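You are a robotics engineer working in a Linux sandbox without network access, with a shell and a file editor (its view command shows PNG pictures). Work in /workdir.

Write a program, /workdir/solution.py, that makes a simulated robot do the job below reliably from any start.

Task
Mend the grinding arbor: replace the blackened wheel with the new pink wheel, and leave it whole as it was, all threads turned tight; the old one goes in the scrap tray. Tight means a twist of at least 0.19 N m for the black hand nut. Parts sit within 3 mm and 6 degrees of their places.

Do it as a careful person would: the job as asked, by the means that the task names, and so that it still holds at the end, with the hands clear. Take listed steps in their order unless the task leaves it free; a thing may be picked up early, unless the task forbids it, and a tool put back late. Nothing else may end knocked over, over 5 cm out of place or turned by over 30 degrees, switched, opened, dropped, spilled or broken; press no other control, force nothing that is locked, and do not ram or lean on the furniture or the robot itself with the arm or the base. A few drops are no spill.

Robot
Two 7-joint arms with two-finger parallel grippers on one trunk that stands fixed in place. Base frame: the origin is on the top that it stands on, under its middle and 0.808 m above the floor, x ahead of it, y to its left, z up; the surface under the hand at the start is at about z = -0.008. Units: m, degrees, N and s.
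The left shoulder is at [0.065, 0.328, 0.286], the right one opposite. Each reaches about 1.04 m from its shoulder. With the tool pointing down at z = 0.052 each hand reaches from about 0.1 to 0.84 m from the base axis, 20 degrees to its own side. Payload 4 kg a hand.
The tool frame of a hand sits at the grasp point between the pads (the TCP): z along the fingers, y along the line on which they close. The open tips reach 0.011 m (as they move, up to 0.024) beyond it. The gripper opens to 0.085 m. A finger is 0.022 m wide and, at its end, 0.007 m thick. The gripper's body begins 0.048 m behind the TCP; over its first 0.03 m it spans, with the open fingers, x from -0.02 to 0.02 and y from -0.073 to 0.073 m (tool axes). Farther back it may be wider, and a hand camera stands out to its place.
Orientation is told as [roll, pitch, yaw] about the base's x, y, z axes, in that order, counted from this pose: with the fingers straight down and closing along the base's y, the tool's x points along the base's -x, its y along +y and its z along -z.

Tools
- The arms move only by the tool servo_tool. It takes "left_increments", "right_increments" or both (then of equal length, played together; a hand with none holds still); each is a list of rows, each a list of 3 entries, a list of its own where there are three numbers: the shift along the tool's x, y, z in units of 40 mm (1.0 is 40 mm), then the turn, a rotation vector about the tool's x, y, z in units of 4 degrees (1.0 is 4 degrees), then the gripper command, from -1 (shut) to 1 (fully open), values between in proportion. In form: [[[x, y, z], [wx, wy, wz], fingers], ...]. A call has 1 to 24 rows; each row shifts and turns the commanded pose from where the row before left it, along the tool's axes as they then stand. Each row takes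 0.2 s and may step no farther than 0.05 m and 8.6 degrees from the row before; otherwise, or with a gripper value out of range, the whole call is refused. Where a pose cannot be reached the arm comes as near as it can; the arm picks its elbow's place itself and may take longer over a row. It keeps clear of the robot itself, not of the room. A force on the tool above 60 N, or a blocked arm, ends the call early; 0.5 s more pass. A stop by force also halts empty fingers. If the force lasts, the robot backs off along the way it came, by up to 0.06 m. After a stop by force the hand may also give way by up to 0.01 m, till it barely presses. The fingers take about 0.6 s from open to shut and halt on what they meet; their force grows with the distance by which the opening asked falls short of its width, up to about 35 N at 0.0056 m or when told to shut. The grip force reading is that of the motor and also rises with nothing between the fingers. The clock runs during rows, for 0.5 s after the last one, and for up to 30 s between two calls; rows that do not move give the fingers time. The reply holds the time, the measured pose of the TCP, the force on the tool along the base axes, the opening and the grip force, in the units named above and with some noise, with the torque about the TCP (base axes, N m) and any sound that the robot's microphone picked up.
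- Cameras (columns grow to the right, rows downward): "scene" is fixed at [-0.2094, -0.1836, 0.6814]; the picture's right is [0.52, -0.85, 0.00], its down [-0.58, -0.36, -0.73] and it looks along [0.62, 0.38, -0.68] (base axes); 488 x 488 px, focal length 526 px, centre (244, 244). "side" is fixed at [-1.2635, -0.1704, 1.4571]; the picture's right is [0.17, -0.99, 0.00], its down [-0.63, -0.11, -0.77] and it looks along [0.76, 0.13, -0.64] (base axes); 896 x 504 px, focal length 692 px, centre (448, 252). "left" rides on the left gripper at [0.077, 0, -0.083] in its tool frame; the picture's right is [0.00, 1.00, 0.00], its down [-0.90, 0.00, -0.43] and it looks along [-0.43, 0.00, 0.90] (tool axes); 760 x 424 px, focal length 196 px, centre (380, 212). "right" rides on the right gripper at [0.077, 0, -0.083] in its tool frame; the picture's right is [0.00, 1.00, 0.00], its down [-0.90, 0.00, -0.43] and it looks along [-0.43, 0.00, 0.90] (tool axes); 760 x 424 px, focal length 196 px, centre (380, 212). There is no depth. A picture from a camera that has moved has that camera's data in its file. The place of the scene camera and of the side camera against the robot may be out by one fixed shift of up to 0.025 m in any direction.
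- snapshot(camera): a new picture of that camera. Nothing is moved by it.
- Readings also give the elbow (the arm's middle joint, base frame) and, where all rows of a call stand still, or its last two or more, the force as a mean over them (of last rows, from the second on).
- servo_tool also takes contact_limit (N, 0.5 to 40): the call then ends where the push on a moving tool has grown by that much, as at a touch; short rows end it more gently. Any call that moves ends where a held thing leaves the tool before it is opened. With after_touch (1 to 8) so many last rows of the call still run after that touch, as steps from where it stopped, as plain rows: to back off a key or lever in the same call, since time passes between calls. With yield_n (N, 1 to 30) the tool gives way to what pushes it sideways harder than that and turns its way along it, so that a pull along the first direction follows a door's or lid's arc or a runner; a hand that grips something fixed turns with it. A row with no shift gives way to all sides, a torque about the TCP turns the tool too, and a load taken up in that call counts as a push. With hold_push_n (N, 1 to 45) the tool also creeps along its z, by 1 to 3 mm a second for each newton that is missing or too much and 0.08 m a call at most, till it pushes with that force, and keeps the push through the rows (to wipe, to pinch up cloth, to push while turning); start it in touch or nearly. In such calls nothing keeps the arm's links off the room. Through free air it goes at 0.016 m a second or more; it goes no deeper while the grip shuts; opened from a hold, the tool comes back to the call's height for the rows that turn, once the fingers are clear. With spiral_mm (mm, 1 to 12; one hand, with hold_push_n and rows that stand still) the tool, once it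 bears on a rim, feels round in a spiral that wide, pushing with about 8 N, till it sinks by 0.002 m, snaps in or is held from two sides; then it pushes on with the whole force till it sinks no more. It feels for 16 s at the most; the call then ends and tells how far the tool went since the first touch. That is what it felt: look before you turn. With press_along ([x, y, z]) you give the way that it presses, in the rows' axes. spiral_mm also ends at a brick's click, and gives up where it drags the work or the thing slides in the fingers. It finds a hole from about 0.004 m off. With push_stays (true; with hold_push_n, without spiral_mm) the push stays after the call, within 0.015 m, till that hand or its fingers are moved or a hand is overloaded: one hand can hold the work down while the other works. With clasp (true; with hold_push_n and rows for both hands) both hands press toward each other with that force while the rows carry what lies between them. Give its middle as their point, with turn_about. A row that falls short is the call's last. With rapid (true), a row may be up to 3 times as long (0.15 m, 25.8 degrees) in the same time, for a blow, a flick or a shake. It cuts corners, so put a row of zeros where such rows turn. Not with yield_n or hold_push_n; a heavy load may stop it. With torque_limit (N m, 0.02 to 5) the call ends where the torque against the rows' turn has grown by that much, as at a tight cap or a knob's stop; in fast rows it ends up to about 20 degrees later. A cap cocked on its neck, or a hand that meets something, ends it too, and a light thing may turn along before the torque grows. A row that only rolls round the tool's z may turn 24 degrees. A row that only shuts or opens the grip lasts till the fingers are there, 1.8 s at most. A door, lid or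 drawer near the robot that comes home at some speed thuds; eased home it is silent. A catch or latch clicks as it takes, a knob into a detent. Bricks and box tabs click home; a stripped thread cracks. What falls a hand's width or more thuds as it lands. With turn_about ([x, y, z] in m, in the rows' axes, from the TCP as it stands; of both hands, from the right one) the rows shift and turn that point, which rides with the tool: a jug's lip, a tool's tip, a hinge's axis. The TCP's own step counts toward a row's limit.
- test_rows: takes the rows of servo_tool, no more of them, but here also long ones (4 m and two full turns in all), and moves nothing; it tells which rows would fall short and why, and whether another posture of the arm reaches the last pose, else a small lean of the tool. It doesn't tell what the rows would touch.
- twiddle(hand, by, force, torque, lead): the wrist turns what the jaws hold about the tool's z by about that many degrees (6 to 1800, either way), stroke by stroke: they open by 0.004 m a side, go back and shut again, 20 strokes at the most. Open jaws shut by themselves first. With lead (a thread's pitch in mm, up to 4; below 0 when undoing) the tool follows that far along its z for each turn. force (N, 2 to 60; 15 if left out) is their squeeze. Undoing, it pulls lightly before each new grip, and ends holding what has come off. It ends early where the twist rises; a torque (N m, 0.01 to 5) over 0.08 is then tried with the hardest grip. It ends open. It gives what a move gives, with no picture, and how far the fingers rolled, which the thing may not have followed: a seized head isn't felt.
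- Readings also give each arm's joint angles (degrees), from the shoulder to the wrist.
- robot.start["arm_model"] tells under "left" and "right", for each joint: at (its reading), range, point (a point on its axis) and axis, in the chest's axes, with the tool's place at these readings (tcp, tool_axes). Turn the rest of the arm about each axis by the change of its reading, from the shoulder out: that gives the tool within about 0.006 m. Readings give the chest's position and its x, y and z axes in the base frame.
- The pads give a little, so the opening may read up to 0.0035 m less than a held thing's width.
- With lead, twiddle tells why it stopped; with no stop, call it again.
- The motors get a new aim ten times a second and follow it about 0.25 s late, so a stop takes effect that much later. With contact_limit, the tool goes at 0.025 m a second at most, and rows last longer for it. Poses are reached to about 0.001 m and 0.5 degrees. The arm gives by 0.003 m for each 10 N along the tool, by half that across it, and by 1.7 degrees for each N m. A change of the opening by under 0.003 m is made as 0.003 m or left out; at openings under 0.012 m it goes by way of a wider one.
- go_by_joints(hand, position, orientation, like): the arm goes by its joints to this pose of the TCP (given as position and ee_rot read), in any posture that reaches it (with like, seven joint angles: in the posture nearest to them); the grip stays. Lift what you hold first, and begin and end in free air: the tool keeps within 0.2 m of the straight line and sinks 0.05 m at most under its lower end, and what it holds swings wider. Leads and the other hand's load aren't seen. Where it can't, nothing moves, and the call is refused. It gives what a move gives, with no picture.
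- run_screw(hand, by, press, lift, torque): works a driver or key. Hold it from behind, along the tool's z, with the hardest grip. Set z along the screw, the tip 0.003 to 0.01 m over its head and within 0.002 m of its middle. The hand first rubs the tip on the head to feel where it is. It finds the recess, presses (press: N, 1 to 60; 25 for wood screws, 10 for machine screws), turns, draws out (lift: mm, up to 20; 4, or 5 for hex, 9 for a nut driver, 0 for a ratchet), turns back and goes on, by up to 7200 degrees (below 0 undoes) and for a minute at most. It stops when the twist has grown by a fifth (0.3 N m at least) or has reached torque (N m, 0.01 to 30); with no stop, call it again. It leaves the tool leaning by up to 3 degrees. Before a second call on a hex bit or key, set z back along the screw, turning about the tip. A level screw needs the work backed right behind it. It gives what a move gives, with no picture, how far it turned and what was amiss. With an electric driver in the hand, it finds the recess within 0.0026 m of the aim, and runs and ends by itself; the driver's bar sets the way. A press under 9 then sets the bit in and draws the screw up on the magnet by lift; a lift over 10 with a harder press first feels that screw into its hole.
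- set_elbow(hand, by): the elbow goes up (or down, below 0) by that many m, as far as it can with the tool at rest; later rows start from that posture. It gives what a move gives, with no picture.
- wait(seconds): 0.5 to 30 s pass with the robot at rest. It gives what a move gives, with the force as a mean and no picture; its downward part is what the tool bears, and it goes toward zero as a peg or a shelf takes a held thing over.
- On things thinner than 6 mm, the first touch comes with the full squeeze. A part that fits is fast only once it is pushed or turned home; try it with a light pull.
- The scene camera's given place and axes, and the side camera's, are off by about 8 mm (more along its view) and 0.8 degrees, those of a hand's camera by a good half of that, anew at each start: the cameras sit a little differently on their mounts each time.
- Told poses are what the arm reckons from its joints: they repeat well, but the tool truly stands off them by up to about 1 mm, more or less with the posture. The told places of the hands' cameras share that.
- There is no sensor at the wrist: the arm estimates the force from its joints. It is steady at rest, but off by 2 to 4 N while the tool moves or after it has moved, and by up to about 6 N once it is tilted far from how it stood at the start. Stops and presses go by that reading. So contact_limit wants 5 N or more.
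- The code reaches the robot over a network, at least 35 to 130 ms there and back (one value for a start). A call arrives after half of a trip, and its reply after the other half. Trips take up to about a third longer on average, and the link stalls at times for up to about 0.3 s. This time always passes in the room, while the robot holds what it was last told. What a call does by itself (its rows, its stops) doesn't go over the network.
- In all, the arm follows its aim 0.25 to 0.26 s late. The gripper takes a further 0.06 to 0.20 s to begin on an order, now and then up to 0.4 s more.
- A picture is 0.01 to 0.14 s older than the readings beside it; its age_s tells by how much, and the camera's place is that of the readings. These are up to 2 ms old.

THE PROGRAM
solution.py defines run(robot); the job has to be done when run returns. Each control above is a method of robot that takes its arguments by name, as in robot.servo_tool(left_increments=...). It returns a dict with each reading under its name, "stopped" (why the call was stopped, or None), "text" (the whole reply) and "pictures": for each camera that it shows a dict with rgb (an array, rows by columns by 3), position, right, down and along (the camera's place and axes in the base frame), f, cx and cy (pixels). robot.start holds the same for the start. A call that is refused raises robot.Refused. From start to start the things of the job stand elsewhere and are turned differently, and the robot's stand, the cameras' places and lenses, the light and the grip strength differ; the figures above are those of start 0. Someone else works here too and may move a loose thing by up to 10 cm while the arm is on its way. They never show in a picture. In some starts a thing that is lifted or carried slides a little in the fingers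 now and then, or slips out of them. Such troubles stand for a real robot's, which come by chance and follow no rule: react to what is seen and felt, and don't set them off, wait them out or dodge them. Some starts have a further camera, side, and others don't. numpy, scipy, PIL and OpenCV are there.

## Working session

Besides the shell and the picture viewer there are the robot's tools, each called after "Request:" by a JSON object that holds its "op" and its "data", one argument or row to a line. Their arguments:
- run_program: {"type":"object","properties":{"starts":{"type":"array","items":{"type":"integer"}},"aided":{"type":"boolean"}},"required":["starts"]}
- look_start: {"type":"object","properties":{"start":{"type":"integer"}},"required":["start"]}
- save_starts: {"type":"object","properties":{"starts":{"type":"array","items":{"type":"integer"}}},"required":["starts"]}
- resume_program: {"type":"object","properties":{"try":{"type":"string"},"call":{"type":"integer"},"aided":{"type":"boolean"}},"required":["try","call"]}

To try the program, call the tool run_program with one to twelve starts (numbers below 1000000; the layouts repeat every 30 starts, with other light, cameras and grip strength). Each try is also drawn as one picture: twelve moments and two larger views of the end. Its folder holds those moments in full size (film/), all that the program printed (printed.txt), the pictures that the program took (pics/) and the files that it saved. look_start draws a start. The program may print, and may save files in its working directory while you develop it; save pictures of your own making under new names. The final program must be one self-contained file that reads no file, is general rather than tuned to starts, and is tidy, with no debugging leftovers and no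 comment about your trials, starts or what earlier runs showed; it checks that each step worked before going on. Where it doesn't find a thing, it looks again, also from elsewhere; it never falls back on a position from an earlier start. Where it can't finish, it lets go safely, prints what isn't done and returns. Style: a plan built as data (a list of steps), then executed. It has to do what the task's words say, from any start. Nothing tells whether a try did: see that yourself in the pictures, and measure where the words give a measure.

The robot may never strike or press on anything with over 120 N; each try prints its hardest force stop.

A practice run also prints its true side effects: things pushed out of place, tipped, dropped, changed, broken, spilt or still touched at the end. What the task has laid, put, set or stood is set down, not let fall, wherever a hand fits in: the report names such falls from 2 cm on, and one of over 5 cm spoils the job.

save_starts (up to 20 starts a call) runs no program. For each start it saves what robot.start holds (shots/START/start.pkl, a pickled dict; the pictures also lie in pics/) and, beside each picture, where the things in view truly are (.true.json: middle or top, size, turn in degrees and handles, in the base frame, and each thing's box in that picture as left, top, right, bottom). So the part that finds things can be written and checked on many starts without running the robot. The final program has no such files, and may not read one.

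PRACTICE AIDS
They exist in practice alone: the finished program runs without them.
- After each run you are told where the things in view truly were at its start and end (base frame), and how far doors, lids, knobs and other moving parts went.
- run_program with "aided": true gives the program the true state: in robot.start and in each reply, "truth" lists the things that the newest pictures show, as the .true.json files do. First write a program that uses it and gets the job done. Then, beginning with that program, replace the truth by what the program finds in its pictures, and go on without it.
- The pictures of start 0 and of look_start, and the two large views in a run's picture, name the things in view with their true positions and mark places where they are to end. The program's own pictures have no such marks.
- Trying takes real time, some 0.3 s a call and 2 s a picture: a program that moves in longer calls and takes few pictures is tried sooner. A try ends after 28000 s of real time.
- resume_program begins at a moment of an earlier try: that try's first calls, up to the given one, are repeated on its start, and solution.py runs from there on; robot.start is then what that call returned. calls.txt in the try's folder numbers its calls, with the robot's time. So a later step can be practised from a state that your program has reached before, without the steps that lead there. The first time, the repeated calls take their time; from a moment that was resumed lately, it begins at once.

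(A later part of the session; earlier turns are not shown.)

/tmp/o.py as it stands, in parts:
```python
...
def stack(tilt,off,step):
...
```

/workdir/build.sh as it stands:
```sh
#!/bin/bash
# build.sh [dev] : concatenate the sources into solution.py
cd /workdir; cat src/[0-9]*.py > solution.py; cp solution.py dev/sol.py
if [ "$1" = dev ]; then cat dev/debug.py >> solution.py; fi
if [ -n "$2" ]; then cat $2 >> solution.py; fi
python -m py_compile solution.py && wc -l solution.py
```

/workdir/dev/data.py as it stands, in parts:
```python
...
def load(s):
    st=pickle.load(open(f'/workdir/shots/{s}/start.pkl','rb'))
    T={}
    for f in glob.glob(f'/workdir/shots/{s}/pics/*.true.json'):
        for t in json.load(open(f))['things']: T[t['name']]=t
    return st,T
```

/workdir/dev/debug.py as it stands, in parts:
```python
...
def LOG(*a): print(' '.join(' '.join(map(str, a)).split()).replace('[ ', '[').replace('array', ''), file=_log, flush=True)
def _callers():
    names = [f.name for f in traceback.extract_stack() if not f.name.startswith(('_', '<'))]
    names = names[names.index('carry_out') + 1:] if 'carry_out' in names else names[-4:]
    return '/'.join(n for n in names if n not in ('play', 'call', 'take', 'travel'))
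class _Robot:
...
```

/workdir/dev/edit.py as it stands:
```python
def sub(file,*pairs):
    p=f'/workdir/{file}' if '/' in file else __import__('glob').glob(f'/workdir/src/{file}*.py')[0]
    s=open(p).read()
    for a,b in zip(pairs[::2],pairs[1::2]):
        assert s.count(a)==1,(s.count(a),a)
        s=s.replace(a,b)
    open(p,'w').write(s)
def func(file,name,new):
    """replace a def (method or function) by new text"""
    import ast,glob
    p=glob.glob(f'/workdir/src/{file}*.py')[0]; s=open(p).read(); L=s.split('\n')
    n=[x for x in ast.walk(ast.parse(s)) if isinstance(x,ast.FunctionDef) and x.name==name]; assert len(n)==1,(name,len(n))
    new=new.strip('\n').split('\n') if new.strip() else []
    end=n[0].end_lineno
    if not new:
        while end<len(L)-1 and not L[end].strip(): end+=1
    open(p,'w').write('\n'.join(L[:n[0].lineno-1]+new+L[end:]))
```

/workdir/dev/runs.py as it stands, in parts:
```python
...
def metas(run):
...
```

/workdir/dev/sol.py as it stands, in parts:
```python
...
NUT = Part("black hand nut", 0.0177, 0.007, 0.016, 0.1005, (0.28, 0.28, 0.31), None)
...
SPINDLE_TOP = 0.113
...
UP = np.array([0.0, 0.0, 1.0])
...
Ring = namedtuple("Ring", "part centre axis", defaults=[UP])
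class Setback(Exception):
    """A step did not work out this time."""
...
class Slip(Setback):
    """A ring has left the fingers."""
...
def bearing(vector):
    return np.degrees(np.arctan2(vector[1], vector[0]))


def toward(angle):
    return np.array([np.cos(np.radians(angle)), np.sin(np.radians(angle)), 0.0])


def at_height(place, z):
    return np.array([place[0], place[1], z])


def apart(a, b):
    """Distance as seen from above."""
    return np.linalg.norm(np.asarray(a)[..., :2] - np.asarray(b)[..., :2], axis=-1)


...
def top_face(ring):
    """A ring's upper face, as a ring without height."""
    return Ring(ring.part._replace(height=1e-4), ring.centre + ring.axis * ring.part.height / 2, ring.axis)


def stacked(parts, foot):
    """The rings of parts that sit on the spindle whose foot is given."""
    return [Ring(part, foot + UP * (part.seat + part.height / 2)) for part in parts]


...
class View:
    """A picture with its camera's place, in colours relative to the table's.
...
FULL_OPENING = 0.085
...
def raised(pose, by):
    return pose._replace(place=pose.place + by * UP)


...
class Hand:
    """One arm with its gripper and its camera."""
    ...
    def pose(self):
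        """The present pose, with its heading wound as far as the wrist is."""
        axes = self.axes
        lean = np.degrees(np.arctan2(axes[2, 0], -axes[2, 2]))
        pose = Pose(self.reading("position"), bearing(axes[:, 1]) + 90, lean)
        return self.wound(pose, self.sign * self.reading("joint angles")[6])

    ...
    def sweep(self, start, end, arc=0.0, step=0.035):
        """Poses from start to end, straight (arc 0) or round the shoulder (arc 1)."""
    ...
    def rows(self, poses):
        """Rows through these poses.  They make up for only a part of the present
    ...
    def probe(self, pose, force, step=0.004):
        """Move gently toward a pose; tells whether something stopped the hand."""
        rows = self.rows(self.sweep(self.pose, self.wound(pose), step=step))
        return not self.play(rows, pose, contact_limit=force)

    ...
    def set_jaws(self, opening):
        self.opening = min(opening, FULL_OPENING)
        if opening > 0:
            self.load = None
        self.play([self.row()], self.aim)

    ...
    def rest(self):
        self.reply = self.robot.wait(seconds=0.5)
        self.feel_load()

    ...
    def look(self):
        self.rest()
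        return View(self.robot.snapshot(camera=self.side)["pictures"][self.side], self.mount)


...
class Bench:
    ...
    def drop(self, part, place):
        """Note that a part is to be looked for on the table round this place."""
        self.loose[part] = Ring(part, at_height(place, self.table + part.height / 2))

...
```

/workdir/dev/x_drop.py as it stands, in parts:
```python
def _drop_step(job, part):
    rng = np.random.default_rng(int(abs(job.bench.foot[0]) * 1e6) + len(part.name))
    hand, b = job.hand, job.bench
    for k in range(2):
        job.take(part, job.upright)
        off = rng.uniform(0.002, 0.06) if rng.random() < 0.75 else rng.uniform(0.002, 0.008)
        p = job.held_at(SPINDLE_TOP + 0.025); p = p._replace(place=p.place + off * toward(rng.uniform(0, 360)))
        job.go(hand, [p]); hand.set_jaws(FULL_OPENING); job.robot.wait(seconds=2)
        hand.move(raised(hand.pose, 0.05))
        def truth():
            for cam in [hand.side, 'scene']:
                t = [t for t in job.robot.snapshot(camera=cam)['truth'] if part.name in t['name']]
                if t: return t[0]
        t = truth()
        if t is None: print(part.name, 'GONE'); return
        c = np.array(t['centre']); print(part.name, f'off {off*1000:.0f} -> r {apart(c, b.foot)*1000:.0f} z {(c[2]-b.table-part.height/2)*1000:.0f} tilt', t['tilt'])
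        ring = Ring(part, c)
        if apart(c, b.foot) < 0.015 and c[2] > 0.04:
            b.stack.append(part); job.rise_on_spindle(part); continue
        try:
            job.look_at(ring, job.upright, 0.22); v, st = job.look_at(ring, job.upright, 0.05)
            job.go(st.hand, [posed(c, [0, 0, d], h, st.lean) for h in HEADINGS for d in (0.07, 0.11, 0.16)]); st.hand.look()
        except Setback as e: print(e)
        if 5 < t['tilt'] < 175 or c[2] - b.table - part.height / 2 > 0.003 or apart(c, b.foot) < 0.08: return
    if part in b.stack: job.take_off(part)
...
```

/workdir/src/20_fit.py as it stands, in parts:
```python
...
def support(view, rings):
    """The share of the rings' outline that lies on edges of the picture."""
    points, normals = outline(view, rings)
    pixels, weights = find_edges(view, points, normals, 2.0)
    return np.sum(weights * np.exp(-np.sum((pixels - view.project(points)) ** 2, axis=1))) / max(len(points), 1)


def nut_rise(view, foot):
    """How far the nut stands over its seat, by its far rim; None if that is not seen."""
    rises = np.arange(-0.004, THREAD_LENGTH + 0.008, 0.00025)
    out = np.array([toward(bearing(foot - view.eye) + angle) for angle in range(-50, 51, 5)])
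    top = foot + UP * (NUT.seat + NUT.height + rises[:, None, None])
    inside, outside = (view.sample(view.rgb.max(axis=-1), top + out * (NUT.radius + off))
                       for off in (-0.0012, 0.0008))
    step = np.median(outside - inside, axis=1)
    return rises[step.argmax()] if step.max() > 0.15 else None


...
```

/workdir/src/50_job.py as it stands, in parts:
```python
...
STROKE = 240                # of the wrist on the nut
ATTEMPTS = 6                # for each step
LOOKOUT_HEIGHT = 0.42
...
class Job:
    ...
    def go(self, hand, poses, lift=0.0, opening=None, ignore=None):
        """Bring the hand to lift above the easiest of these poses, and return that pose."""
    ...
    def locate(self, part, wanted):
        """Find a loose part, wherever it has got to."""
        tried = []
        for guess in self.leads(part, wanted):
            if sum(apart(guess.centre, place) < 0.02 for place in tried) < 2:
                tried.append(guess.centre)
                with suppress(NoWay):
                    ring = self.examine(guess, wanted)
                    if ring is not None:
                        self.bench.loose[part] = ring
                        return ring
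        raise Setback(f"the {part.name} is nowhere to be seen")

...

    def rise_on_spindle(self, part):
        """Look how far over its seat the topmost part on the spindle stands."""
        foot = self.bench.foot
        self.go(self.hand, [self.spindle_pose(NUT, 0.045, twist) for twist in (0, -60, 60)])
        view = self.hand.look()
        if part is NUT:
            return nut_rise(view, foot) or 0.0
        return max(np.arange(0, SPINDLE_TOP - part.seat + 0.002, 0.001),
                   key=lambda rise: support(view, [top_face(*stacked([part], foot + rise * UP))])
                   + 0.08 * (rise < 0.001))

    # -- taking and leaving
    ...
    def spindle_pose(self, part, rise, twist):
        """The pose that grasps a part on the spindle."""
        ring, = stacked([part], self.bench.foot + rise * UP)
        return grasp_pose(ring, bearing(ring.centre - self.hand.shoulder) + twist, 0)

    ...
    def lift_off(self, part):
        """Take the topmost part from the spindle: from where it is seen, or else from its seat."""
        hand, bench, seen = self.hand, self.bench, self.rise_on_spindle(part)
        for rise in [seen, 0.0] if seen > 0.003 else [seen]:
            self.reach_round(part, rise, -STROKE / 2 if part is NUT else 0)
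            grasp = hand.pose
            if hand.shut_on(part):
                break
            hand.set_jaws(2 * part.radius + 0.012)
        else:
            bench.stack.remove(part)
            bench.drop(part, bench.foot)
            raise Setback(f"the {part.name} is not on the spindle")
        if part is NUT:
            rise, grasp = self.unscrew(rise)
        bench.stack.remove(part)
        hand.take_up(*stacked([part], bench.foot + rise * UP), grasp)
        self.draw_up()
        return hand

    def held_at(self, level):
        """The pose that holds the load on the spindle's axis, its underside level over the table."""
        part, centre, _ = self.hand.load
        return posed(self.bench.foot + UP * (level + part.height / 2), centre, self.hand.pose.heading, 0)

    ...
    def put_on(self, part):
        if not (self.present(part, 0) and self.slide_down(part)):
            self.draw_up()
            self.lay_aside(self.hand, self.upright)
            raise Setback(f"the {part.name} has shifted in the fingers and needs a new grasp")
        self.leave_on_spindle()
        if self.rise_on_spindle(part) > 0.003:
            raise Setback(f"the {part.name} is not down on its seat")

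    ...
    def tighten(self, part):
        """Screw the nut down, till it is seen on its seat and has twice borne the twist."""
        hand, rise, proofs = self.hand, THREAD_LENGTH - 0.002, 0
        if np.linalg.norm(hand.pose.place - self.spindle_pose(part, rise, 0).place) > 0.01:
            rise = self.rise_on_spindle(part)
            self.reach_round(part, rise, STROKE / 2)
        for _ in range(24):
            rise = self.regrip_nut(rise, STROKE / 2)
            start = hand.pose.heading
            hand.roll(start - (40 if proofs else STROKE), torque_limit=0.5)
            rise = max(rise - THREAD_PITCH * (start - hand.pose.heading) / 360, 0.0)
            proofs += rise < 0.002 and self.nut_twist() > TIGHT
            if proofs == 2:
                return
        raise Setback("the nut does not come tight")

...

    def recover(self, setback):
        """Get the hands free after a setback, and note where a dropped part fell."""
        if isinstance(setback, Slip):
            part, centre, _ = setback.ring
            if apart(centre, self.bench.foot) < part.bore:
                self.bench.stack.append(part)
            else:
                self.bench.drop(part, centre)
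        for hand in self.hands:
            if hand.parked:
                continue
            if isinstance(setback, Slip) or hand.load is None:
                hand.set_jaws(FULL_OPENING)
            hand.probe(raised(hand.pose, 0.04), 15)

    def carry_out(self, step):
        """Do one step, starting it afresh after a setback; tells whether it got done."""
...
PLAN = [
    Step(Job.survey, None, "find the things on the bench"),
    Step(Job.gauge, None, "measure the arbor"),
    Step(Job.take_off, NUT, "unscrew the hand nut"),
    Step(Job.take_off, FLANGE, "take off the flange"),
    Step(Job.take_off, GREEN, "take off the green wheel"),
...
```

```bash
cd /workdir/dev && python - <<'E'
from edit import *
func('50','rise_on_spindle','''
    def rise_on_spindle(self, part):
        """Look how far over its seat a part stands on the spindle; None if it is not seen there."""
        foot, rises = self.bench.foot, np.arange(0, SPINDLE_TOP - part.seat + 0.002, 0.001)
        self.go(self.hand, [self.spindle_pose(NUT, 0.045, twist) for twist in (0, -60, 60)])
        view = self.hand.look()
        seen = np.array([support(view, [top_face(*stacked([part], foot + rise * UP))]) for rise in rises])
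        if seen.max() < 0.3:
            return None
        return nut_rise(view, foot) if part is NUT else rises[np.argmax(seen + 0.08 * (rises == 0))]
''')
func('50','recover','''
    def recover(self, setback):
        """Get the hands free after a setback, and note where a dropped part fell."""
        bench, dropped = self.bench, setback.ring if isinstance(setback, Slip) else None
        if dropped:
            bench.expect_loose(dropped.part, dropped.centre)
        for hand in self.hands:
            if not hand.parked:
                if dropped or hand.load is None:
                    hand.set_jaws(FULL_OPENING)
                hand.probe(raised(hand.pose, 0.04), 15)
        if dropped:
            away = apart(dropped.centre, bench.foot)
            if away < dropped.part.bore or away < 0.2 and self.rise_on_spindle(dropped.part) is not None:
                bench.expect_on_spindle(dropped.part)
''')
func('40','drop','''
    def expect_loose(self, part, place):
        """Note that a part is to be looked for on the table round this place."""
        self.loose[part] = Ring(part, at_height(place, self.table + part.height / 2))

    def expect_on_spindle(self, part):
        del self.loose[part]
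        self.stack.append(part)
''')
sub('50','self.hand, self.bench, self.rise_on_spindle(part)','self.hand, self.bench, self.rise_on_spindle(part) or 0.0',
 'bench.drop(part, bench.foot)','bench.expect_loose(part, bench.foot)',
 'if self.rise_on_spindle(part) > 0.003:','if (self.rise_on_spindle(part) or 0.0) > 0.003:',
 '            rise = self.rise_on_spindle(part)\n','            rise = self.rise_on_spindle(part) or 0.0\n',
 '''        raise Setback(f"the {part.name} is nowhere to be seen")''','''        self.bench.expect_on_spindle(part)
        raise Setback(f"the {part.name} is nowhere on the table")''')
E
cat x_drop.py; grep -h -B3 -A1 "slipped" ../runs/01[356]_*/log.txt | grep -v SNAP | grep -B1 SETBACK | grep -v "SETBACK\|^--" | cut -c1-150
```

```text
def _drop_step(job, part):
    rng = np.random.default_rng(int(abs(job.bench.foot[0]) * 1e6) + len(part.name))
    hand, b = job.hand, job.bench
    for k in range(2):
        job.take(part, job.upright)
        off = rng.uniform(0.002, 0.06) if rng.random() < 0.75 else rng.uniform(0.002, 0.008)
        p = job.held_at(SPINDLE_TOP + 0.025); p = p._replace(place=p.place + off * toward(rng.uniform(0, 360)))
        job.go(hand, [p]); hand.set_jaws(FULL_OPENING); job.robot.wait(seconds=2)
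        hand.move(raised(hand.pose, 0.05))
        def truth():
            for cam in [hand.side, 'scene']:
                t = [t for t in job.robot.snapshot(camera=cam)['truth'] if part.name in t['name']]
                if t: return t[0]
        t = truth()
        if t is None: print(part.name, 'GONE'); return
        c = np.array(t['centre']); print(part.name, f'off {off*1000:.0f} -> r {apart(c, b.foot)*1000:.0f} z {(c[2]-b.table-part.height/2)*1000:.0f} tilt', t['tilt'])
        ring = Ring(part, c)
        if apart(c, b.foot) < 0.015 and c[2] > 0.04:
            b.stack.append(part); job.rise_on_spindle(part); continue
        try:
            job.look_at(ring, job.upright, 0.22); v, st = job.look_at(ring, job.upright, 0.05)
            job.go(st.hand, [posed(c, [0, 0, d], h, st.lean) for h in HEADINGS for d in (0.07, 0.11, 0.16)]); st.hand.look()
        except Setback as e: print(e)
        if 5 < t['tilt'] < 175 or c[2] - b.table - part.height / 2 > 0.003 or apart(c, b.foot) < 0.08: return
    if part in b.stack: job.take_off(part)
PLAN[2:] = [Step(_drop_step, p, 'drop ' + p.name) for p in (NUT, FLANGE, GREEN, SPACER, WORN, PINK)]
ATTEMPTS = 2
157 256s l take_off/lay_aside/set_down/go/follow [-39.6 -119.8 167.6] [-0.3 0.1 -164.8] F [2. 0.7 0.6] Tz 0.21 w 0.0 g 19 [48 22 -2 110 1 49 -66] hear
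240 391s r put_on/present/go/follow [121.5 -25.3 176.2] [0. -0.4 -149.8] F [1.5 0.5 0.4] Tz 0.02 w 0.0 g 30 [26 54 10 45 -8 82 12] stopped in row 5 (r
316 490s r put_on/present/go/follow [-120.7 -20.5 175.1] [0. 0.1 -119.9] F [0.4 0.1 0. ] Tz 0.02 w 0.0 g 20 [33 26 -3 100 1 54 24] stopped in row 5 (r
412 606s r scrap/lay_aside/set_down/go/follow [-99.8 -40.2 66.3] [0. 0. -14.8] F [1. 1.8 0.1] Tz 0.16 w 25.9 g 3 [26 38 -16 105 16 38 114] stopped in 
595 791s l scrap/lay_aside/set_down/go/follow [-39.6 -100.4 52.1] [-0.2 -0.3 -164.9] F [0.9 -0.5 -1.4] Tz -0.16 w 0.0 g 14 [41 50 5 78 -5 52 -50] stop
210 343s r scrap/lift_off/draw_up/probe [0.1 -0.4 135.4] [-0.1 0.2 -113.7] F [0.6 -1.2 1. ] Tz 0.02 w 38.4 g 2 [73 32 10 100 -7 49 7] stopped in row 1
247 395s r scrap/lay_aside/set_down/go/follow [-80. -100.1 67.1] [0. 0.3 -75.2] F [-0.1 -2.3 0. ] Tz 0.12 w 37.2 g 2 [71 29 0 126 0 25 33] stopped in 
200 307s r take_off/lay_aside/set_down/go/follow [119.7 -40. 169.1] [-0.2 -0.2 -149.9] F [-2.9 0.8 -0.8] Tz -0.12 w 0.0 g 30 [50 32 0 91 0 57 -21] hea
229 341s r take_off/lay_aside/set_down/go/follow [126.3 -45.9 73. ] [0.1 30.1 -44.9] F [-2.8 -0.7 -1.5] Tz -0.22 w 0.0 g 31 [32 46 0 96 -38 52 130] st
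363 539s r put_on/present/go/follow [-46.4 90.7 176.4] [0.2 0.1 -105. ] F [-0.8 1.1 -1.8] Tz 0.03 w 0.0 g 21 [77 37 4 81 -2 62 2] stopped in row 5 (ri
284 420s r put_on/present/go/follow [-54.8 165.9 157. ] [-0.4 -0.2 -150. ] F [1.4 -1.1 -0.3] Tz -0.02 w 0.0 g 10 [51 44 9 71 -7 66 -12] heard: thud st
314 477s r put_on/present/go/follow [-0.5 -91.8 162.6] [0.1 0. -147.7] F [-0.5 -1. -0.2] Tz -0.01 w 0.0 g 32 [36 34 16 89 -10 58 16] heard: thud stopp
209 331s r take_off/lift_off/draw_up/probe [0.8 0.6 120.4] [-0.1 0.1 -137.4] F [0.5 1.3 -3.1] Tz -0.42 w 14.8 g 42 [45 42 5 83 -4 55 3] stopped in row
245 384s r scrap/lift_off/draw_up/probe [-0.1 -0.3 108.7] [0. 0.3 -137.8] F [0. 1.8 0.2] Tz -0.18 w 15.7 g 41 [44 42 3 84 -3 53 2] stopped in row 12 (
212 359s l scrap/lift_off/draw_up/probe [0.7 -0.5 102.4] [0. 0.2 148. ] F [-0.7 -0.8 -0.5] Tz 0.04 w 28.1 g 3 [30 50 -5 68 4 62 -3] stopped in row 11 
205 337s r take_off/lift_off/draw_up/probe [0.3 0.3 137.7] [0.1 0.1 -154.2] F [0.5 -1.9 -1.7] Tz -0.02 w 5.9 g 2 [33 44 13 74 -10 62 7] stopped in row
241 393s r scrap/lift_off/draw_up/probe [0.4 -0.4 146.5] [-0.3 0.2 -154.1] F [0.8 -1.1 -1.4] Tz 0.06 w 35.6 g 3 [33 44 13 74 -11 63 8] stopped in row 
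```

```bash
cd /workdir/dev && cat > x_slip.py <<'E'

# forced slips while travelling
_rng = [None]; _count = [0]; _pending = []; _out = []
_follow = Hand.follow
def _f(hand, poses):
    job = _J[0]
    if _rng[0] is None and hand.load is not None: _rng[0] = np.random.default_rng(int(abs(job.bench.foot[0]) * 1e4) + SEED)
    names = _callers()
    if hand.load is not None and len(poses) > 5 and 'go' in names.split('/') and _count[0] < MOST and _rng[0].random() < CHANCE:
        _count[0] += 1
        k = int(_rng[0].integers(0, min(len(poses) - 1, 12))); rows = hand.rows(poses)[:k + 4]
        for r in rows[max(k - 1, 0):]: r[2] = 2 * (2 * hand.load.part.radius + 0.005) / FULL_OPENING - 1
        hand.aim = None
        hand.reply = hand.robot.servo_tool(**{f'{hand.side}_increments': rows})
        _pending[:] = [hand.load.part]
        raise Slip(hand.carried)
    return _follow(hand, poses)
Hand.follow = _f
_look = Hand.look
def _l(hand):
    hand.rest(); rep = hand.robot.snapshot(camera=hand.side); b = _J[0].bench
    for t in rep.get('truth') or []:
        if _pending and _pending[0].name in t['name']:
            part = _pending.pop(); c = np.array(t['centre'])
            s = f"{part.name.split()[-2 if 'wheel' in part.name else -1][:5]} r{apart(c, b.foot)*1000:.0f} z{(c[2]-b.table-part.height/2)*1000:.0f} t{t['tilt']:.0f}"
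            _out.append(s); LOG('##### LANDED', s)
    return View(rep['pictures'][hand.side], hand.mount)
Hand.look = _l
_print = print
def print(*a, **k):
    if 'file' in k: return _print(*a, **k)
    s = str(a[0])
    if 'slipped' in s: return
    if s.startswith('While'): _out.append('!' + s.split(': ')[1][-28:])
    else: _print('; '.join(_out), s[:60] if not s.startswith('Trace') and 'File' not in s else s); _out.clear()
SEED, MOST, CHANCE = 0, 2, 0.6
ATTEMPTS = 8
del PLAN[-2]
E
cd .. && ./build.sh dev dev/x_slip.py
```

```text
1710 solution.py
```

Request:
{"op": "run_program", "data": {
  "starts": [0,1,4,6,10,13,16,17,23,26],
  "aided": true
}}

```text
start 0: the program ran to its end; ended at 655 s after 444 calls; force stops 0; side effects: none; picture: runs/019_start0/film.png
truly, at the start (base frame, m): pink wheel middle [0.479, 0.352, 0.002], turned 48.0 degrees; thin green wheel middle [0.35, 0.151, 0.074], turned -133.0 degrees; steel flange middle [0.35, 0.151, 0.086], turned -133.0 degrees; black hand nut middle [0.35, 0.151, 0.101], turned -133.0 degrees; blackened wheel middle [0.35, 0.151, 0.044], turned -133.0 degrees; scrap top [0.219, -0.072, -0.004], turned -136.0 degrees; leaflet middle [0.496, -0.113, 0.125], turned -132.0 degrees; coarse blue wheel middle [0.577, 0.309, 0.0], turned -133.0 degrees; scrap tray middle [0.219, -0.072, 0.007], turned -136.0 degrees
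truly, at the end (base frame, m): pink wheel middle [0.35, 0.151, 0.044], turned 31.0 degrees; wide brass spacer middle [0.35, 0.151, 0.061], turned -133.0 degrees; thin green wheel middle [0.35, 0.151, 0.074], turned -55.0 degrees; steel flange middle [0.349, 0.151, 0.086], turned -147.0 degrees; black hand nut middle [0.35, 0.151, 0.11], turned 128.0 degrees; blackened wheel middle [0.22, -0.073, 0.006], turned -115.0 degrees; scrap top [0.219, -0.072, -0.004], turned -136.0 degrees
nut r1 z112 t0; green r142 z1 t0 The arbor is mended and the blackened wheel is in the scrap 
 calls 444 real 473s cpu 13s

start 1: the program ran to its end; ended at 706 s after 478 calls; force stops 0; side effects: none; picture: runs/019_start1/film.png
truly, at the start (base frame, m): pink wheel middle [0.659, -0.081, 0.004], turned 62.0 degrees; thin green wheel middle [0.538, -0.055, 0.076], turned 171.0 degrees; steel flange middle [0.538, -0.055, 0.088], turned 171.0 degrees; black hand nut middle [0.538, -0.055, 0.103], turned 171.0 degrees; blackened wheel middle [0.538, -0.055, 0.046], turned 171.0 degrees; scrap top [0.255, 0.034, -0.002], turned -173.0 degrees; leaflet middle [0.489, -0.281, 0.127], turned 165.0 degrees; scrap tray middle [0.255, 0.034, 0.009], turned -173.0 degrees
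truly, at the end (base frame, m): pink wheel middle [0.538, -0.055, 0.046], turned 32.0 degrees; wide brass spacer middle [0.538, -0.055, 0.063], turned 171.0 degrees; thin green wheel middle [0.538, -0.055, 0.076], turned -84.0 degrees; steel flange middle [0.538, -0.055, 0.088], turned 171.0 degrees; black hand nut middle [0.538, -0.055, 0.112], turned -177.0 degrees; blackened wheel middle [0.224, 0.035, 0.008], turned -159.0 degrees; scrap top [0.224, 0.036, -0.002], turned -180.0 degrees; leaflet middle [0.489, -0.281, 0.127], turned 165.0 degrees
nut r1 z111 t0; nut r223 z-0 t180; !g beside the black hand nut.; !g beside the black hand nut. The arbor is mended and the blackened wheel is in the scrap 
 calls 478 real 503s cpu 14s

start 4: the program ran to its end; ended at 899 s after 621 calls; force stops 0; side effects: none; picture: runs/019_start4/film.png
truly, at the start (base frame, m): pink wheel middle [0.201, 0.181, 0.001], turned 51.0 degrees; wide brass spacer middle [0.247, 0.091, 0.06], turned -75.0 degrees; thin green wheel middle [0.247, 0.091, 0.073], turned -75.0 degrees; steel flange middle [0.247, 0.091, 0.085], turned -75.0 degrees; black hand nut middle [0.247, 0.091, 0.1], turned -75.0 degrees; blackened wheel middle [0.247, 0.091, 0.043], turned -75.0 degrees; scrap top [0.242, -0.216, -0.005], turned -49.0 degrees; leaflet middle [0.537, 0.154, 0.124], turned -68.0 degrees; coarse blue wheel middle [0.233, 0.367, -0.001], turned -75.0 degrees; scrap tray middle [0.242, -0.216, 0.006], turned -49.0 degrees
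truly, at the end (base frame, m): pink wheel middle [0.247, 0.091, 0.043], turned 42.0 degrees; wide brass spacer middle [0.247, 0.091, 0.06], turned -151.0 degrees; thin green wheel middle [0.247, 0.091, 0.073], turned -125.0 degrees; steel flange middle [0.247, 0.091, 0.085], turned -78.0 degrees; black hand nut middle [0.247, 0.091, 0.109], turned -64.0 degrees; blackened wheel middle [0.241, -0.216, 0.005], turned -143.0 degrees; scrap top [0.242, -0.216, -0.005], turned -49.0 degrees
nut r1 z111 t0; nut r274 z-0 t180; !ngers and needs a new grasp. The arbor is mended and the blackened wheel is in the scrap 
 calls 621 real 663s cpu 18s

start 6: the program ran to its end; ended at 723 s after 506 calls; force stops 0; side effects: none; picture: runs/019_start6/film.png
truly, at the start (base frame, m): pink wheel middle [0.326, 0.281, 0.007], turned 127.0 degrees; wide brass spacer middle [0.28, 0.123, 0.066], turned -124.0 degrees; thin green wheel middle [0.28, 0.123, 0.079], turned -124.0 degrees; steel flange middle [0.28, 0.123, 0.091], turned -124.0 degrees; black hand nut middle [0.28, 0.123, 0.106], turned -124.0 degrees; blackened wheel middle [0.28, 0.123, 0.049], turned -124.0 degrees; scrap top [0.194, -0.089, 0.001], turned -123.0 degrees; leaflet middle [0.607, 0.09, 0.13], turned -128.0 degrees; scrap tray middle [0.194, -0.089, 0.012], turned -123.0 degrees; coarse blue wheel middle [0.482, 0.312, 0.005], turned -124.0 degrees
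truly, at the end (base frame, m): pink wheel middle [0.281, 0.123, 0.049], turned 144.0 degrees; wide brass spacer middle [0.28, 0.123, 0.066], turned -123.0 degrees; thin green wheel middle [0.281, 0.123, 0.079], turned -34.0 degrees; steel flange middle [0.28, 0.123, 0.091], turned -126.0 degrees; black hand nut middle [0.28, 0.123, 0.115], turned 146.0 degrees; blackened wheel middle [0.176, -0.112, 0.011], turned -156.0 degrees; scrap top [0.176, -0.111, 0.001], turned -132.0 degrees
flang r162 z1 t0; !lange is not on the spindle.; flang r137 z1 t0; !lange is not on the spindle.; !ngers and needs a new grasp. The arbor is mended and the blackened wheel is in the scrap 
 calls 506 real 521s cpu 15s

start 10: the program ran to its end; ended at 830 s after 610 calls; force stops 0; side effects: none; picture: runs/019_start10/film.png
truly, at the start (base frame, m): pink wheel middle [0.663, 0.124, 0.002], turned -40.0 degrees; thin green wheel middle [0.543, -0.043, 0.074], turned 173.0 degrees; steel flange middle [0.543, -0.043, 0.086], turned 173.0 degrees; black hand nut middle [0.543, -0.043, 0.101], turned 173.0 degrees; blackened wheel middle [0.543, -0.043, 0.044], turned 173.0 degrees; scrap top [0.304, 0.011, -0.004], turned -153.0 degrees; leaflet middle [0.471, -0.216, 0.125], turned 172.0 degrees; scrap tray middle [0.304, 0.011, 0.007], turned -153.0 degrees
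truly, at the end (base frame, m): 
nut r180 z-0 t180; nut r166 z-0 t180; !ngers and needs a new grasp.; !ngers and needs a new grasp.; !lange is not on the spindle.; !hread and needs a new grasp. The arbor is mended and the blackened wheel is in the scrap 
 calls 610 real 599s cpu 16s

start 13: the program ran to its end; ended at 628 s after 441 calls; force stops 0; side effects: none; picture: runs/019_start13/film.png
truly, at the start (base frame, m): pink wheel middle [0.283, 0.055, 0.002], turned -179.0 degrees; wide brass spacer middle [0.457, 0.032, 0.061], turned 10.0 degrees; thin green wheel middle [0.457, 0.032, 0.074], turned 10.0 degrees; steel flange middle [0.457, 0.032, 0.086], turned 10.0 degrees; black hand nut middle [0.457, 0.032, 0.1], turned 10.0 degrees; blackened wheel middle [0.457, 0.032, 0.044], turned 10.0 degrees; scrap top [0.717, -0.029, -0.004], turned 34.0 degrees; leaflet middle [0.461, 0.294, 0.125], turned 26.0 degrees; coarse blue wheel middle [0.181, 0.042, 0.0], turned 10.0 degrees
truly, at the end (base frame, m): pink wheel middle [0.457, 0.032, 0.044], turned -152.0 degrees; wide brass spacer middle [0.458, 0.032, 0.061], turned 10.0 degrees; thin green wheel middle [0.458, 0.032, 0.074], turned -100.0 degrees; steel flange middle [0.458, 0.032, 0.086], turned 10.0 degrees; black hand nut middle [0.457, 0.032, 0.109], turned 81.0 degrees; blackened wheel middle [0.717, -0.03, 0.006], turned -47.0 degrees; scrap top [0.717, -0.029, -0.004], turned 34.0 degrees; leaflet middle [0.461, 0.294, 0.125], turned 26.0 degrees
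green r1 z77 t0; black r212 z1 t0 The arbor is mended and the blackened wheel is in the scrap 
 calls 441 real 442s cpu 13s

start 16: the program ran to its end; ended at 643 s after 447 calls; force stops 0; side effects: none; picture: runs/019_start16/film.png
truly, at the start (base frame, m): pink wheel middle [0.25, -0.023, 0.009], turned 126.0 degrees; thin green wheel middle [0.377, -0.064, 0.081], turned -13.0 degrees; steel flange middle [0.377, -0.064, 0.093], turned -13.0 degrees; black hand nut middle [0.377, -0.064, 0.108], turned -13.0 degrees; blackened wheel middle [0.377, -0.064, 0.051], turned -13.0 degrees; scrap top [0.604, -0.1, 0.003], turned -4.0 degrees; leaflet middle [0.494, 0.18, 0.132], turned -1.0 degrees; coarse blue wheel middle [0.127, 0.056, 0.007], turned -13.0 degrees
truly, at the end (base frame, m): 
nut r113 z1 t0; nut r150 z1 t180 The arbor is mended and the blackened wheel is in the scrap 
 calls 447 real 462s cpu 14s

start 17: the program ran to its end; ended at 699 s after 493 calls; force stops 0; side effects: none; picture: runs/019_start17/film.png
truly, at the start (base frame, m): pink wheel middle [0.272, 0.057, 0.004], turned 20.0 degrees; thin green wheel middle [0.433, 0.041, 0.076], turned 10.0 degrees; steel flange middle [0.433, 0.041, 0.088], turned 10.0 degrees; black hand nut middle [0.433, 0.041, 0.102], turned 10.0 degrees; blackened wheel middle [0.433, 0.041, 0.046], turned 10.0 degrees; scrap top [0.641, 0.081, -0.002], turned 38.0 degrees; leaflet middle [0.449, 0.259, 0.126], turned 6.0 degrees; scrap tray middle [0.641, 0.081, 0.009], turned 38.0 degrees
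truly, at the end (base frame, m): pink wheel middle [0.433, 0.041, 0.046], turned -63.0 degrees; wide brass spacer middle [0.433, 0.041, 0.063], turned 101.0 degrees; thin green wheel middle [0.433, 0.041, 0.076], turned 11.0 degrees; steel flange middle [0.433, 0.041, 0.088], turned -44.0 degrees; black hand nut middle [0.433, 0.041, 0.111], turned 176.0 degrees; blackened wheel middle [0.642, 0.08, 0.008], turned 33.0 degrees; scrap top [0.641, 0.081, -0.002], turned 38.0 degrees; leaflet middle [0.449, 0.259, 0.126], turned 6.0 degrees
flang r132 z1 t0; !lange is not on the spindle.; flang r152 z1 t0; !lange is not on the spindle. The arbor is mended and the blackened wheel is in the scrap 
 calls 493 real 510s cpu 16s

start 23: the program ran to its end; ended at 634 s after 433 calls; force stops 0; side effects: none; picture: runs/019_start23/film.png
truly, at the start (base frame, m): pink wheel middle [0.62, 0.043, 0.009], turned -14.0 degrees; thin green wheel middle [0.507, -0.007, 0.081], turned 179.0 degrees; steel flange middle [0.507, -0.007, 0.093], turned 179.0 degrees; black hand nut middle [0.507, -0.007, 0.108], turned 179.0 degrees; blackened wheel middle [0.507, -0.007, 0.051], turned 179.0 degrees; scrap top [0.246, 0.031, 0.003], turned -171.0 degrees; leaflet middle [0.533, -0.269, 0.132], turned 166.0 degrees; scrap tray middle [0.246, 0.031, 0.014], turned -171.0 degrees
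truly, at the end (base frame, m): pink wheel middle [0.506, -0.007, 0.051], turned -36.0 degrees; thin green wheel middle [0.506, -0.007, 0.081], turned -168.0 degrees; steel flange middle [0.507, -0.007, 0.093], turned -166.0 degrees; black hand nut middle [0.507, -0.007, 0.117], turned -87.0 degrees; blackened wheel middle [0.244, 0.031, 0.013], turned 171.0 degrees; scrap top [0.246, 0.031, 0.003], turned -171.0 degrees; leaflet middle [0.533, -0.269, 0.132], turned 166.0 degrees
green r1 z76 t0; green r117 z0 t0 The arbor is mended and the blackened wheel is in the scrap 
 calls 433 real 460s cpu 13s

start 26: the program ran to its end; ended at 659 s after 454 calls; force stops 0; side effects: none; picture: runs/019_start26/film.png
truly, at the start (base frame, m): pink wheel middle [0.268, 0.319, 0.004], turned -14.0 degrees; thin green wheel middle [0.242, 0.21, 0.076], turned -93.0 degrees; steel flange middle [0.242, 0.21, 0.088], turned -93.0 degrees; black hand nut middle [0.242, 0.21, 0.103], turned -93.0 degrees; blackened wheel middle [0.242, 0.21, 0.046], turned -93.0 degrees; scrap top [0.176, -0.063, -0.002], turned -77.0 degrees; leaflet middle [0.511, 0.185, 0.127], turned -85.0 degrees; scrap tray middle [0.176, -0.063, 0.009], turned -77.0 degrees; coarse blue wheel middle [0.315, 0.477, 0.002], turned -93.0 degrees
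truly, at the end (base frame, m): pink wheel middle [0.242, 0.21, 0.046], turned -63.0 degrees; thin green wheel middle [0.242, 0.21, 0.076], turned -93.0 degrees; steel flange middle [0.242, 0.21, 0.088], turned -92.0 degrees; black hand nut middle [0.242, 0.21, 0.112], turned 7.0 degrees; blackened wheel middle [0.175, -0.064, 0.008], turned 0.0 degrees; scrap top [0.176, -0.063, -0.002], turned -77.0 degrees
nut r0 z111 t0; flang r134 z0 t0; !lange is not on the spindle. The arbor is mended and the blackened wheel is in the scrap 
 calls 454 real 460s cpu 13s
```

```bash
cd /workdir/dev && cat > t_moves.py <<'E'
from runs import *
np.set_printoptions(precision=3)
for run in sorted(os.listdir('/workdir/runs')):
  if not run.startswith(tuple(sys.argv[1:])) or not os.path.exists(f'/workdir/runs/{run}/meta.pkl'): continue
  last={}
  for m in metas(run):
    for n in ('scrap','leaflet','coarse blue wheel'):
        t=m['truth'].get(n)
        if t is None: continue
        if n in last and apart(t[0],last[n][1][0])>0.003: print(run,n,last[n][0],m['n'],m['where'],np.array(last[n][1][0]),np.array(t[0]),last[n][1][2],t[2])
        last[n]=(m['n'],t)
E
python t_moves.py 013 015 016 019
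```

```text
019_start1 scrap 159 169 recover/rise_on_spindle [ 0.255  0.034 -0.002] [ 0.236  0.035 -0.002] -173.0 -179.0
019_start1 scrap 188 197 take_off/pick_up/locate/examine/look_at/look_down [ 0.236  0.035 -0.002] [ 0.232  0.036 -0.002] -179.0 -179.0
019_start1 scrap 202 211 take_off/pick_up/locate/examine/look_at/look_down [ 0.232  0.036 -0.002] [ 0.224  0.036 -0.002] -179.0 -180.0
019_start6 scrap 151 160 recover/rise_on_spindle [ 0.194 -0.089  0.001] [ 0.176 -0.111  0.001] -123.0 -132.0
```

View /workdir/runs/019_start10/film.png

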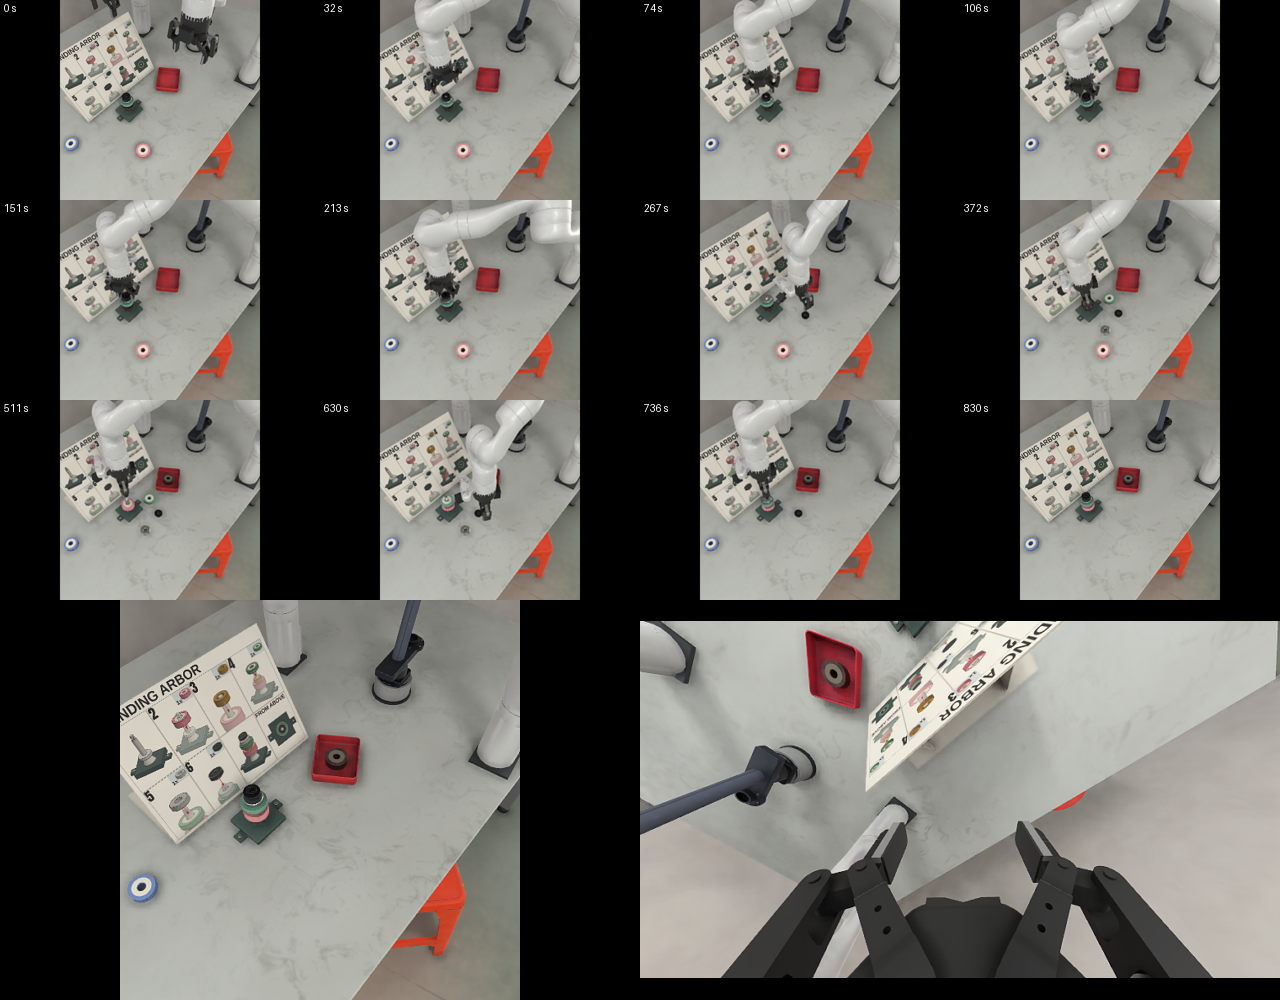

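```bash
cd /workdir/dev && python - <<'E'
from edit import *
func('50','rise_on_spindle','''
    def rise_on_spindle(self, part):
        """Look how far over its seat the topmost part on the spindle stands."""
        view, foot = self.look_at_spindle(), self.bench.foot
        return (nut_rise(view, foot) or 0.0) if part is NUT else ring_rise(view, part, foot)[0]
''')
sub('50','''    def rise_on_spindle(self, part):''','''    def look_at_spindle(self):
        self.go(self.hand, [self.spindle_pose(NUT, 0.045, twist) for twist in (0, -60, 60)])
        return self.hand.look()

    def rise_on_spindle(self, part):''',
'''        if dropped:
            away = apart(dropped.centre, bench.foot)
            if away < dropped.part.bore or away < 0.2 and self.rise_on_spindle(dropped.part) is not None:
                bench.expect_on_spindle(dropped.part)
''','''        if dropped and apart(dropped.centre, bench.foot) < 0.2:
            _, evidence = ring_rise(self.look_at_spindle(), dropped.part, bench.foot)
            if evidence > 0.4 or apart(dropped.centre, bench.foot) < dropped.part.bore:
                bench.expect_on_spindle(dropped.part)
''')
sub('20','''def nut_rise(view, foot):''','''def ring_rise(view, part, foot):
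    """How far over its seat a part stands on the spindle, and the share of its top that is seen there."""
    rises = np.arange(0, SPINDLE_TOP - part.seat + 0.002, 0.001)
    seen = np.array([support(view, [top_face(*stacked([part], foot + rise * UP))]) for rise in rises])
    return rises[np.argmax(seen + 0.08 * (rises == 0))], seen.max()


def nut_rise(view, foot):''')
sub('dev/x_slip.py','''        _count[0] += 1
        k = int(_rng[0].integers(0, min(len(poses) - 1, 12))); rows = hand.rows(poses)[:k + 4]
        for r in rows[max(k - 1, 0):]:''','''        _count[0] += 1
        off = _rng[0].uniform(0.01, 0.06)
        last = job.held_at(SPINDLE_TOP + 0.025); way = toward(bearing(poses[-1].place - job.bench.foot) + _rng[0].uniform(-30, 30))
        _follow(hand, hand.sweep(hand.pose, last._replace(place=last.place + off * way)))
        k = 0; rows = hand.rows([last._replace(place=last.place + (off + 0.002 * i) * way) for i in (1, 2, 3)])
        for r in rows[max(k - 1, 0):]:''',"and _count[0] < MOST and","and _count[0] < MOST and hand is job.hand and apart(hand.pose.place, job.bench.foot) < 0.01 and",
"SEED, MOST, CHANCE = 0, 2, 0.6","SEED, MOST, CHANCE = 0, 20, 1","del PLAN[-2]","del PLAN[7:]","ATTEMPTS = 8","ATTEMPTS = 6")
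E
grep -n "SETBACK\|nut_rise\|sight_load" ../runs/019_start10/log.txt | tail -12; cd .. && ./build.sh dev dev/x_slip.py
```

```text
638:562 SNAP left start_nut/present/pick_up/take_up/sight_load
639:> sight_load 6.0
644:568 764s l start_nut/present/load_has_slid/sight_load/rest [0.6 -0.5 158.3] [-0.2 0.3 -67.6] F [0.9 -0.2 -0.3] Tz 0.14 w 35.3 g 40 [53 52 36 62 -28 75 -133]
645:569 SNAP left start_nut/present/load_has_slid/sight_load
646:> sight_load 9.5
653:!!!!! SETBACK the nut did not take the thread and needs a new grasp
672:592 794s l start_nut/present/pick_up/take_up/sight_load/rest [-60.7 119.6 25.3] [-0.1 0.2 165.2] F [3.1 -1.7 0.9] Tz 0.05 w 35.3 g 41 [33 46 3 97 -3 37 -13]
673:593 SNAP left start_nut/present/pick_up/take_up/sight_load
674:> sight_load 5.5
679:599 804s l start_nut/present/load_has_slid/sight_load/rest [0.1 -0.1 157.6] [-0.2 0.2 -68.2] F [1.7 -0.2 0.7] Tz 0.14 w 35.3 g 40 [52 51 34 62 -27 74 -134]
680:600 SNAP left start_nut/present/load_has_slid/sight_load
681:> sight_load 6.75
1719 solution.py
```

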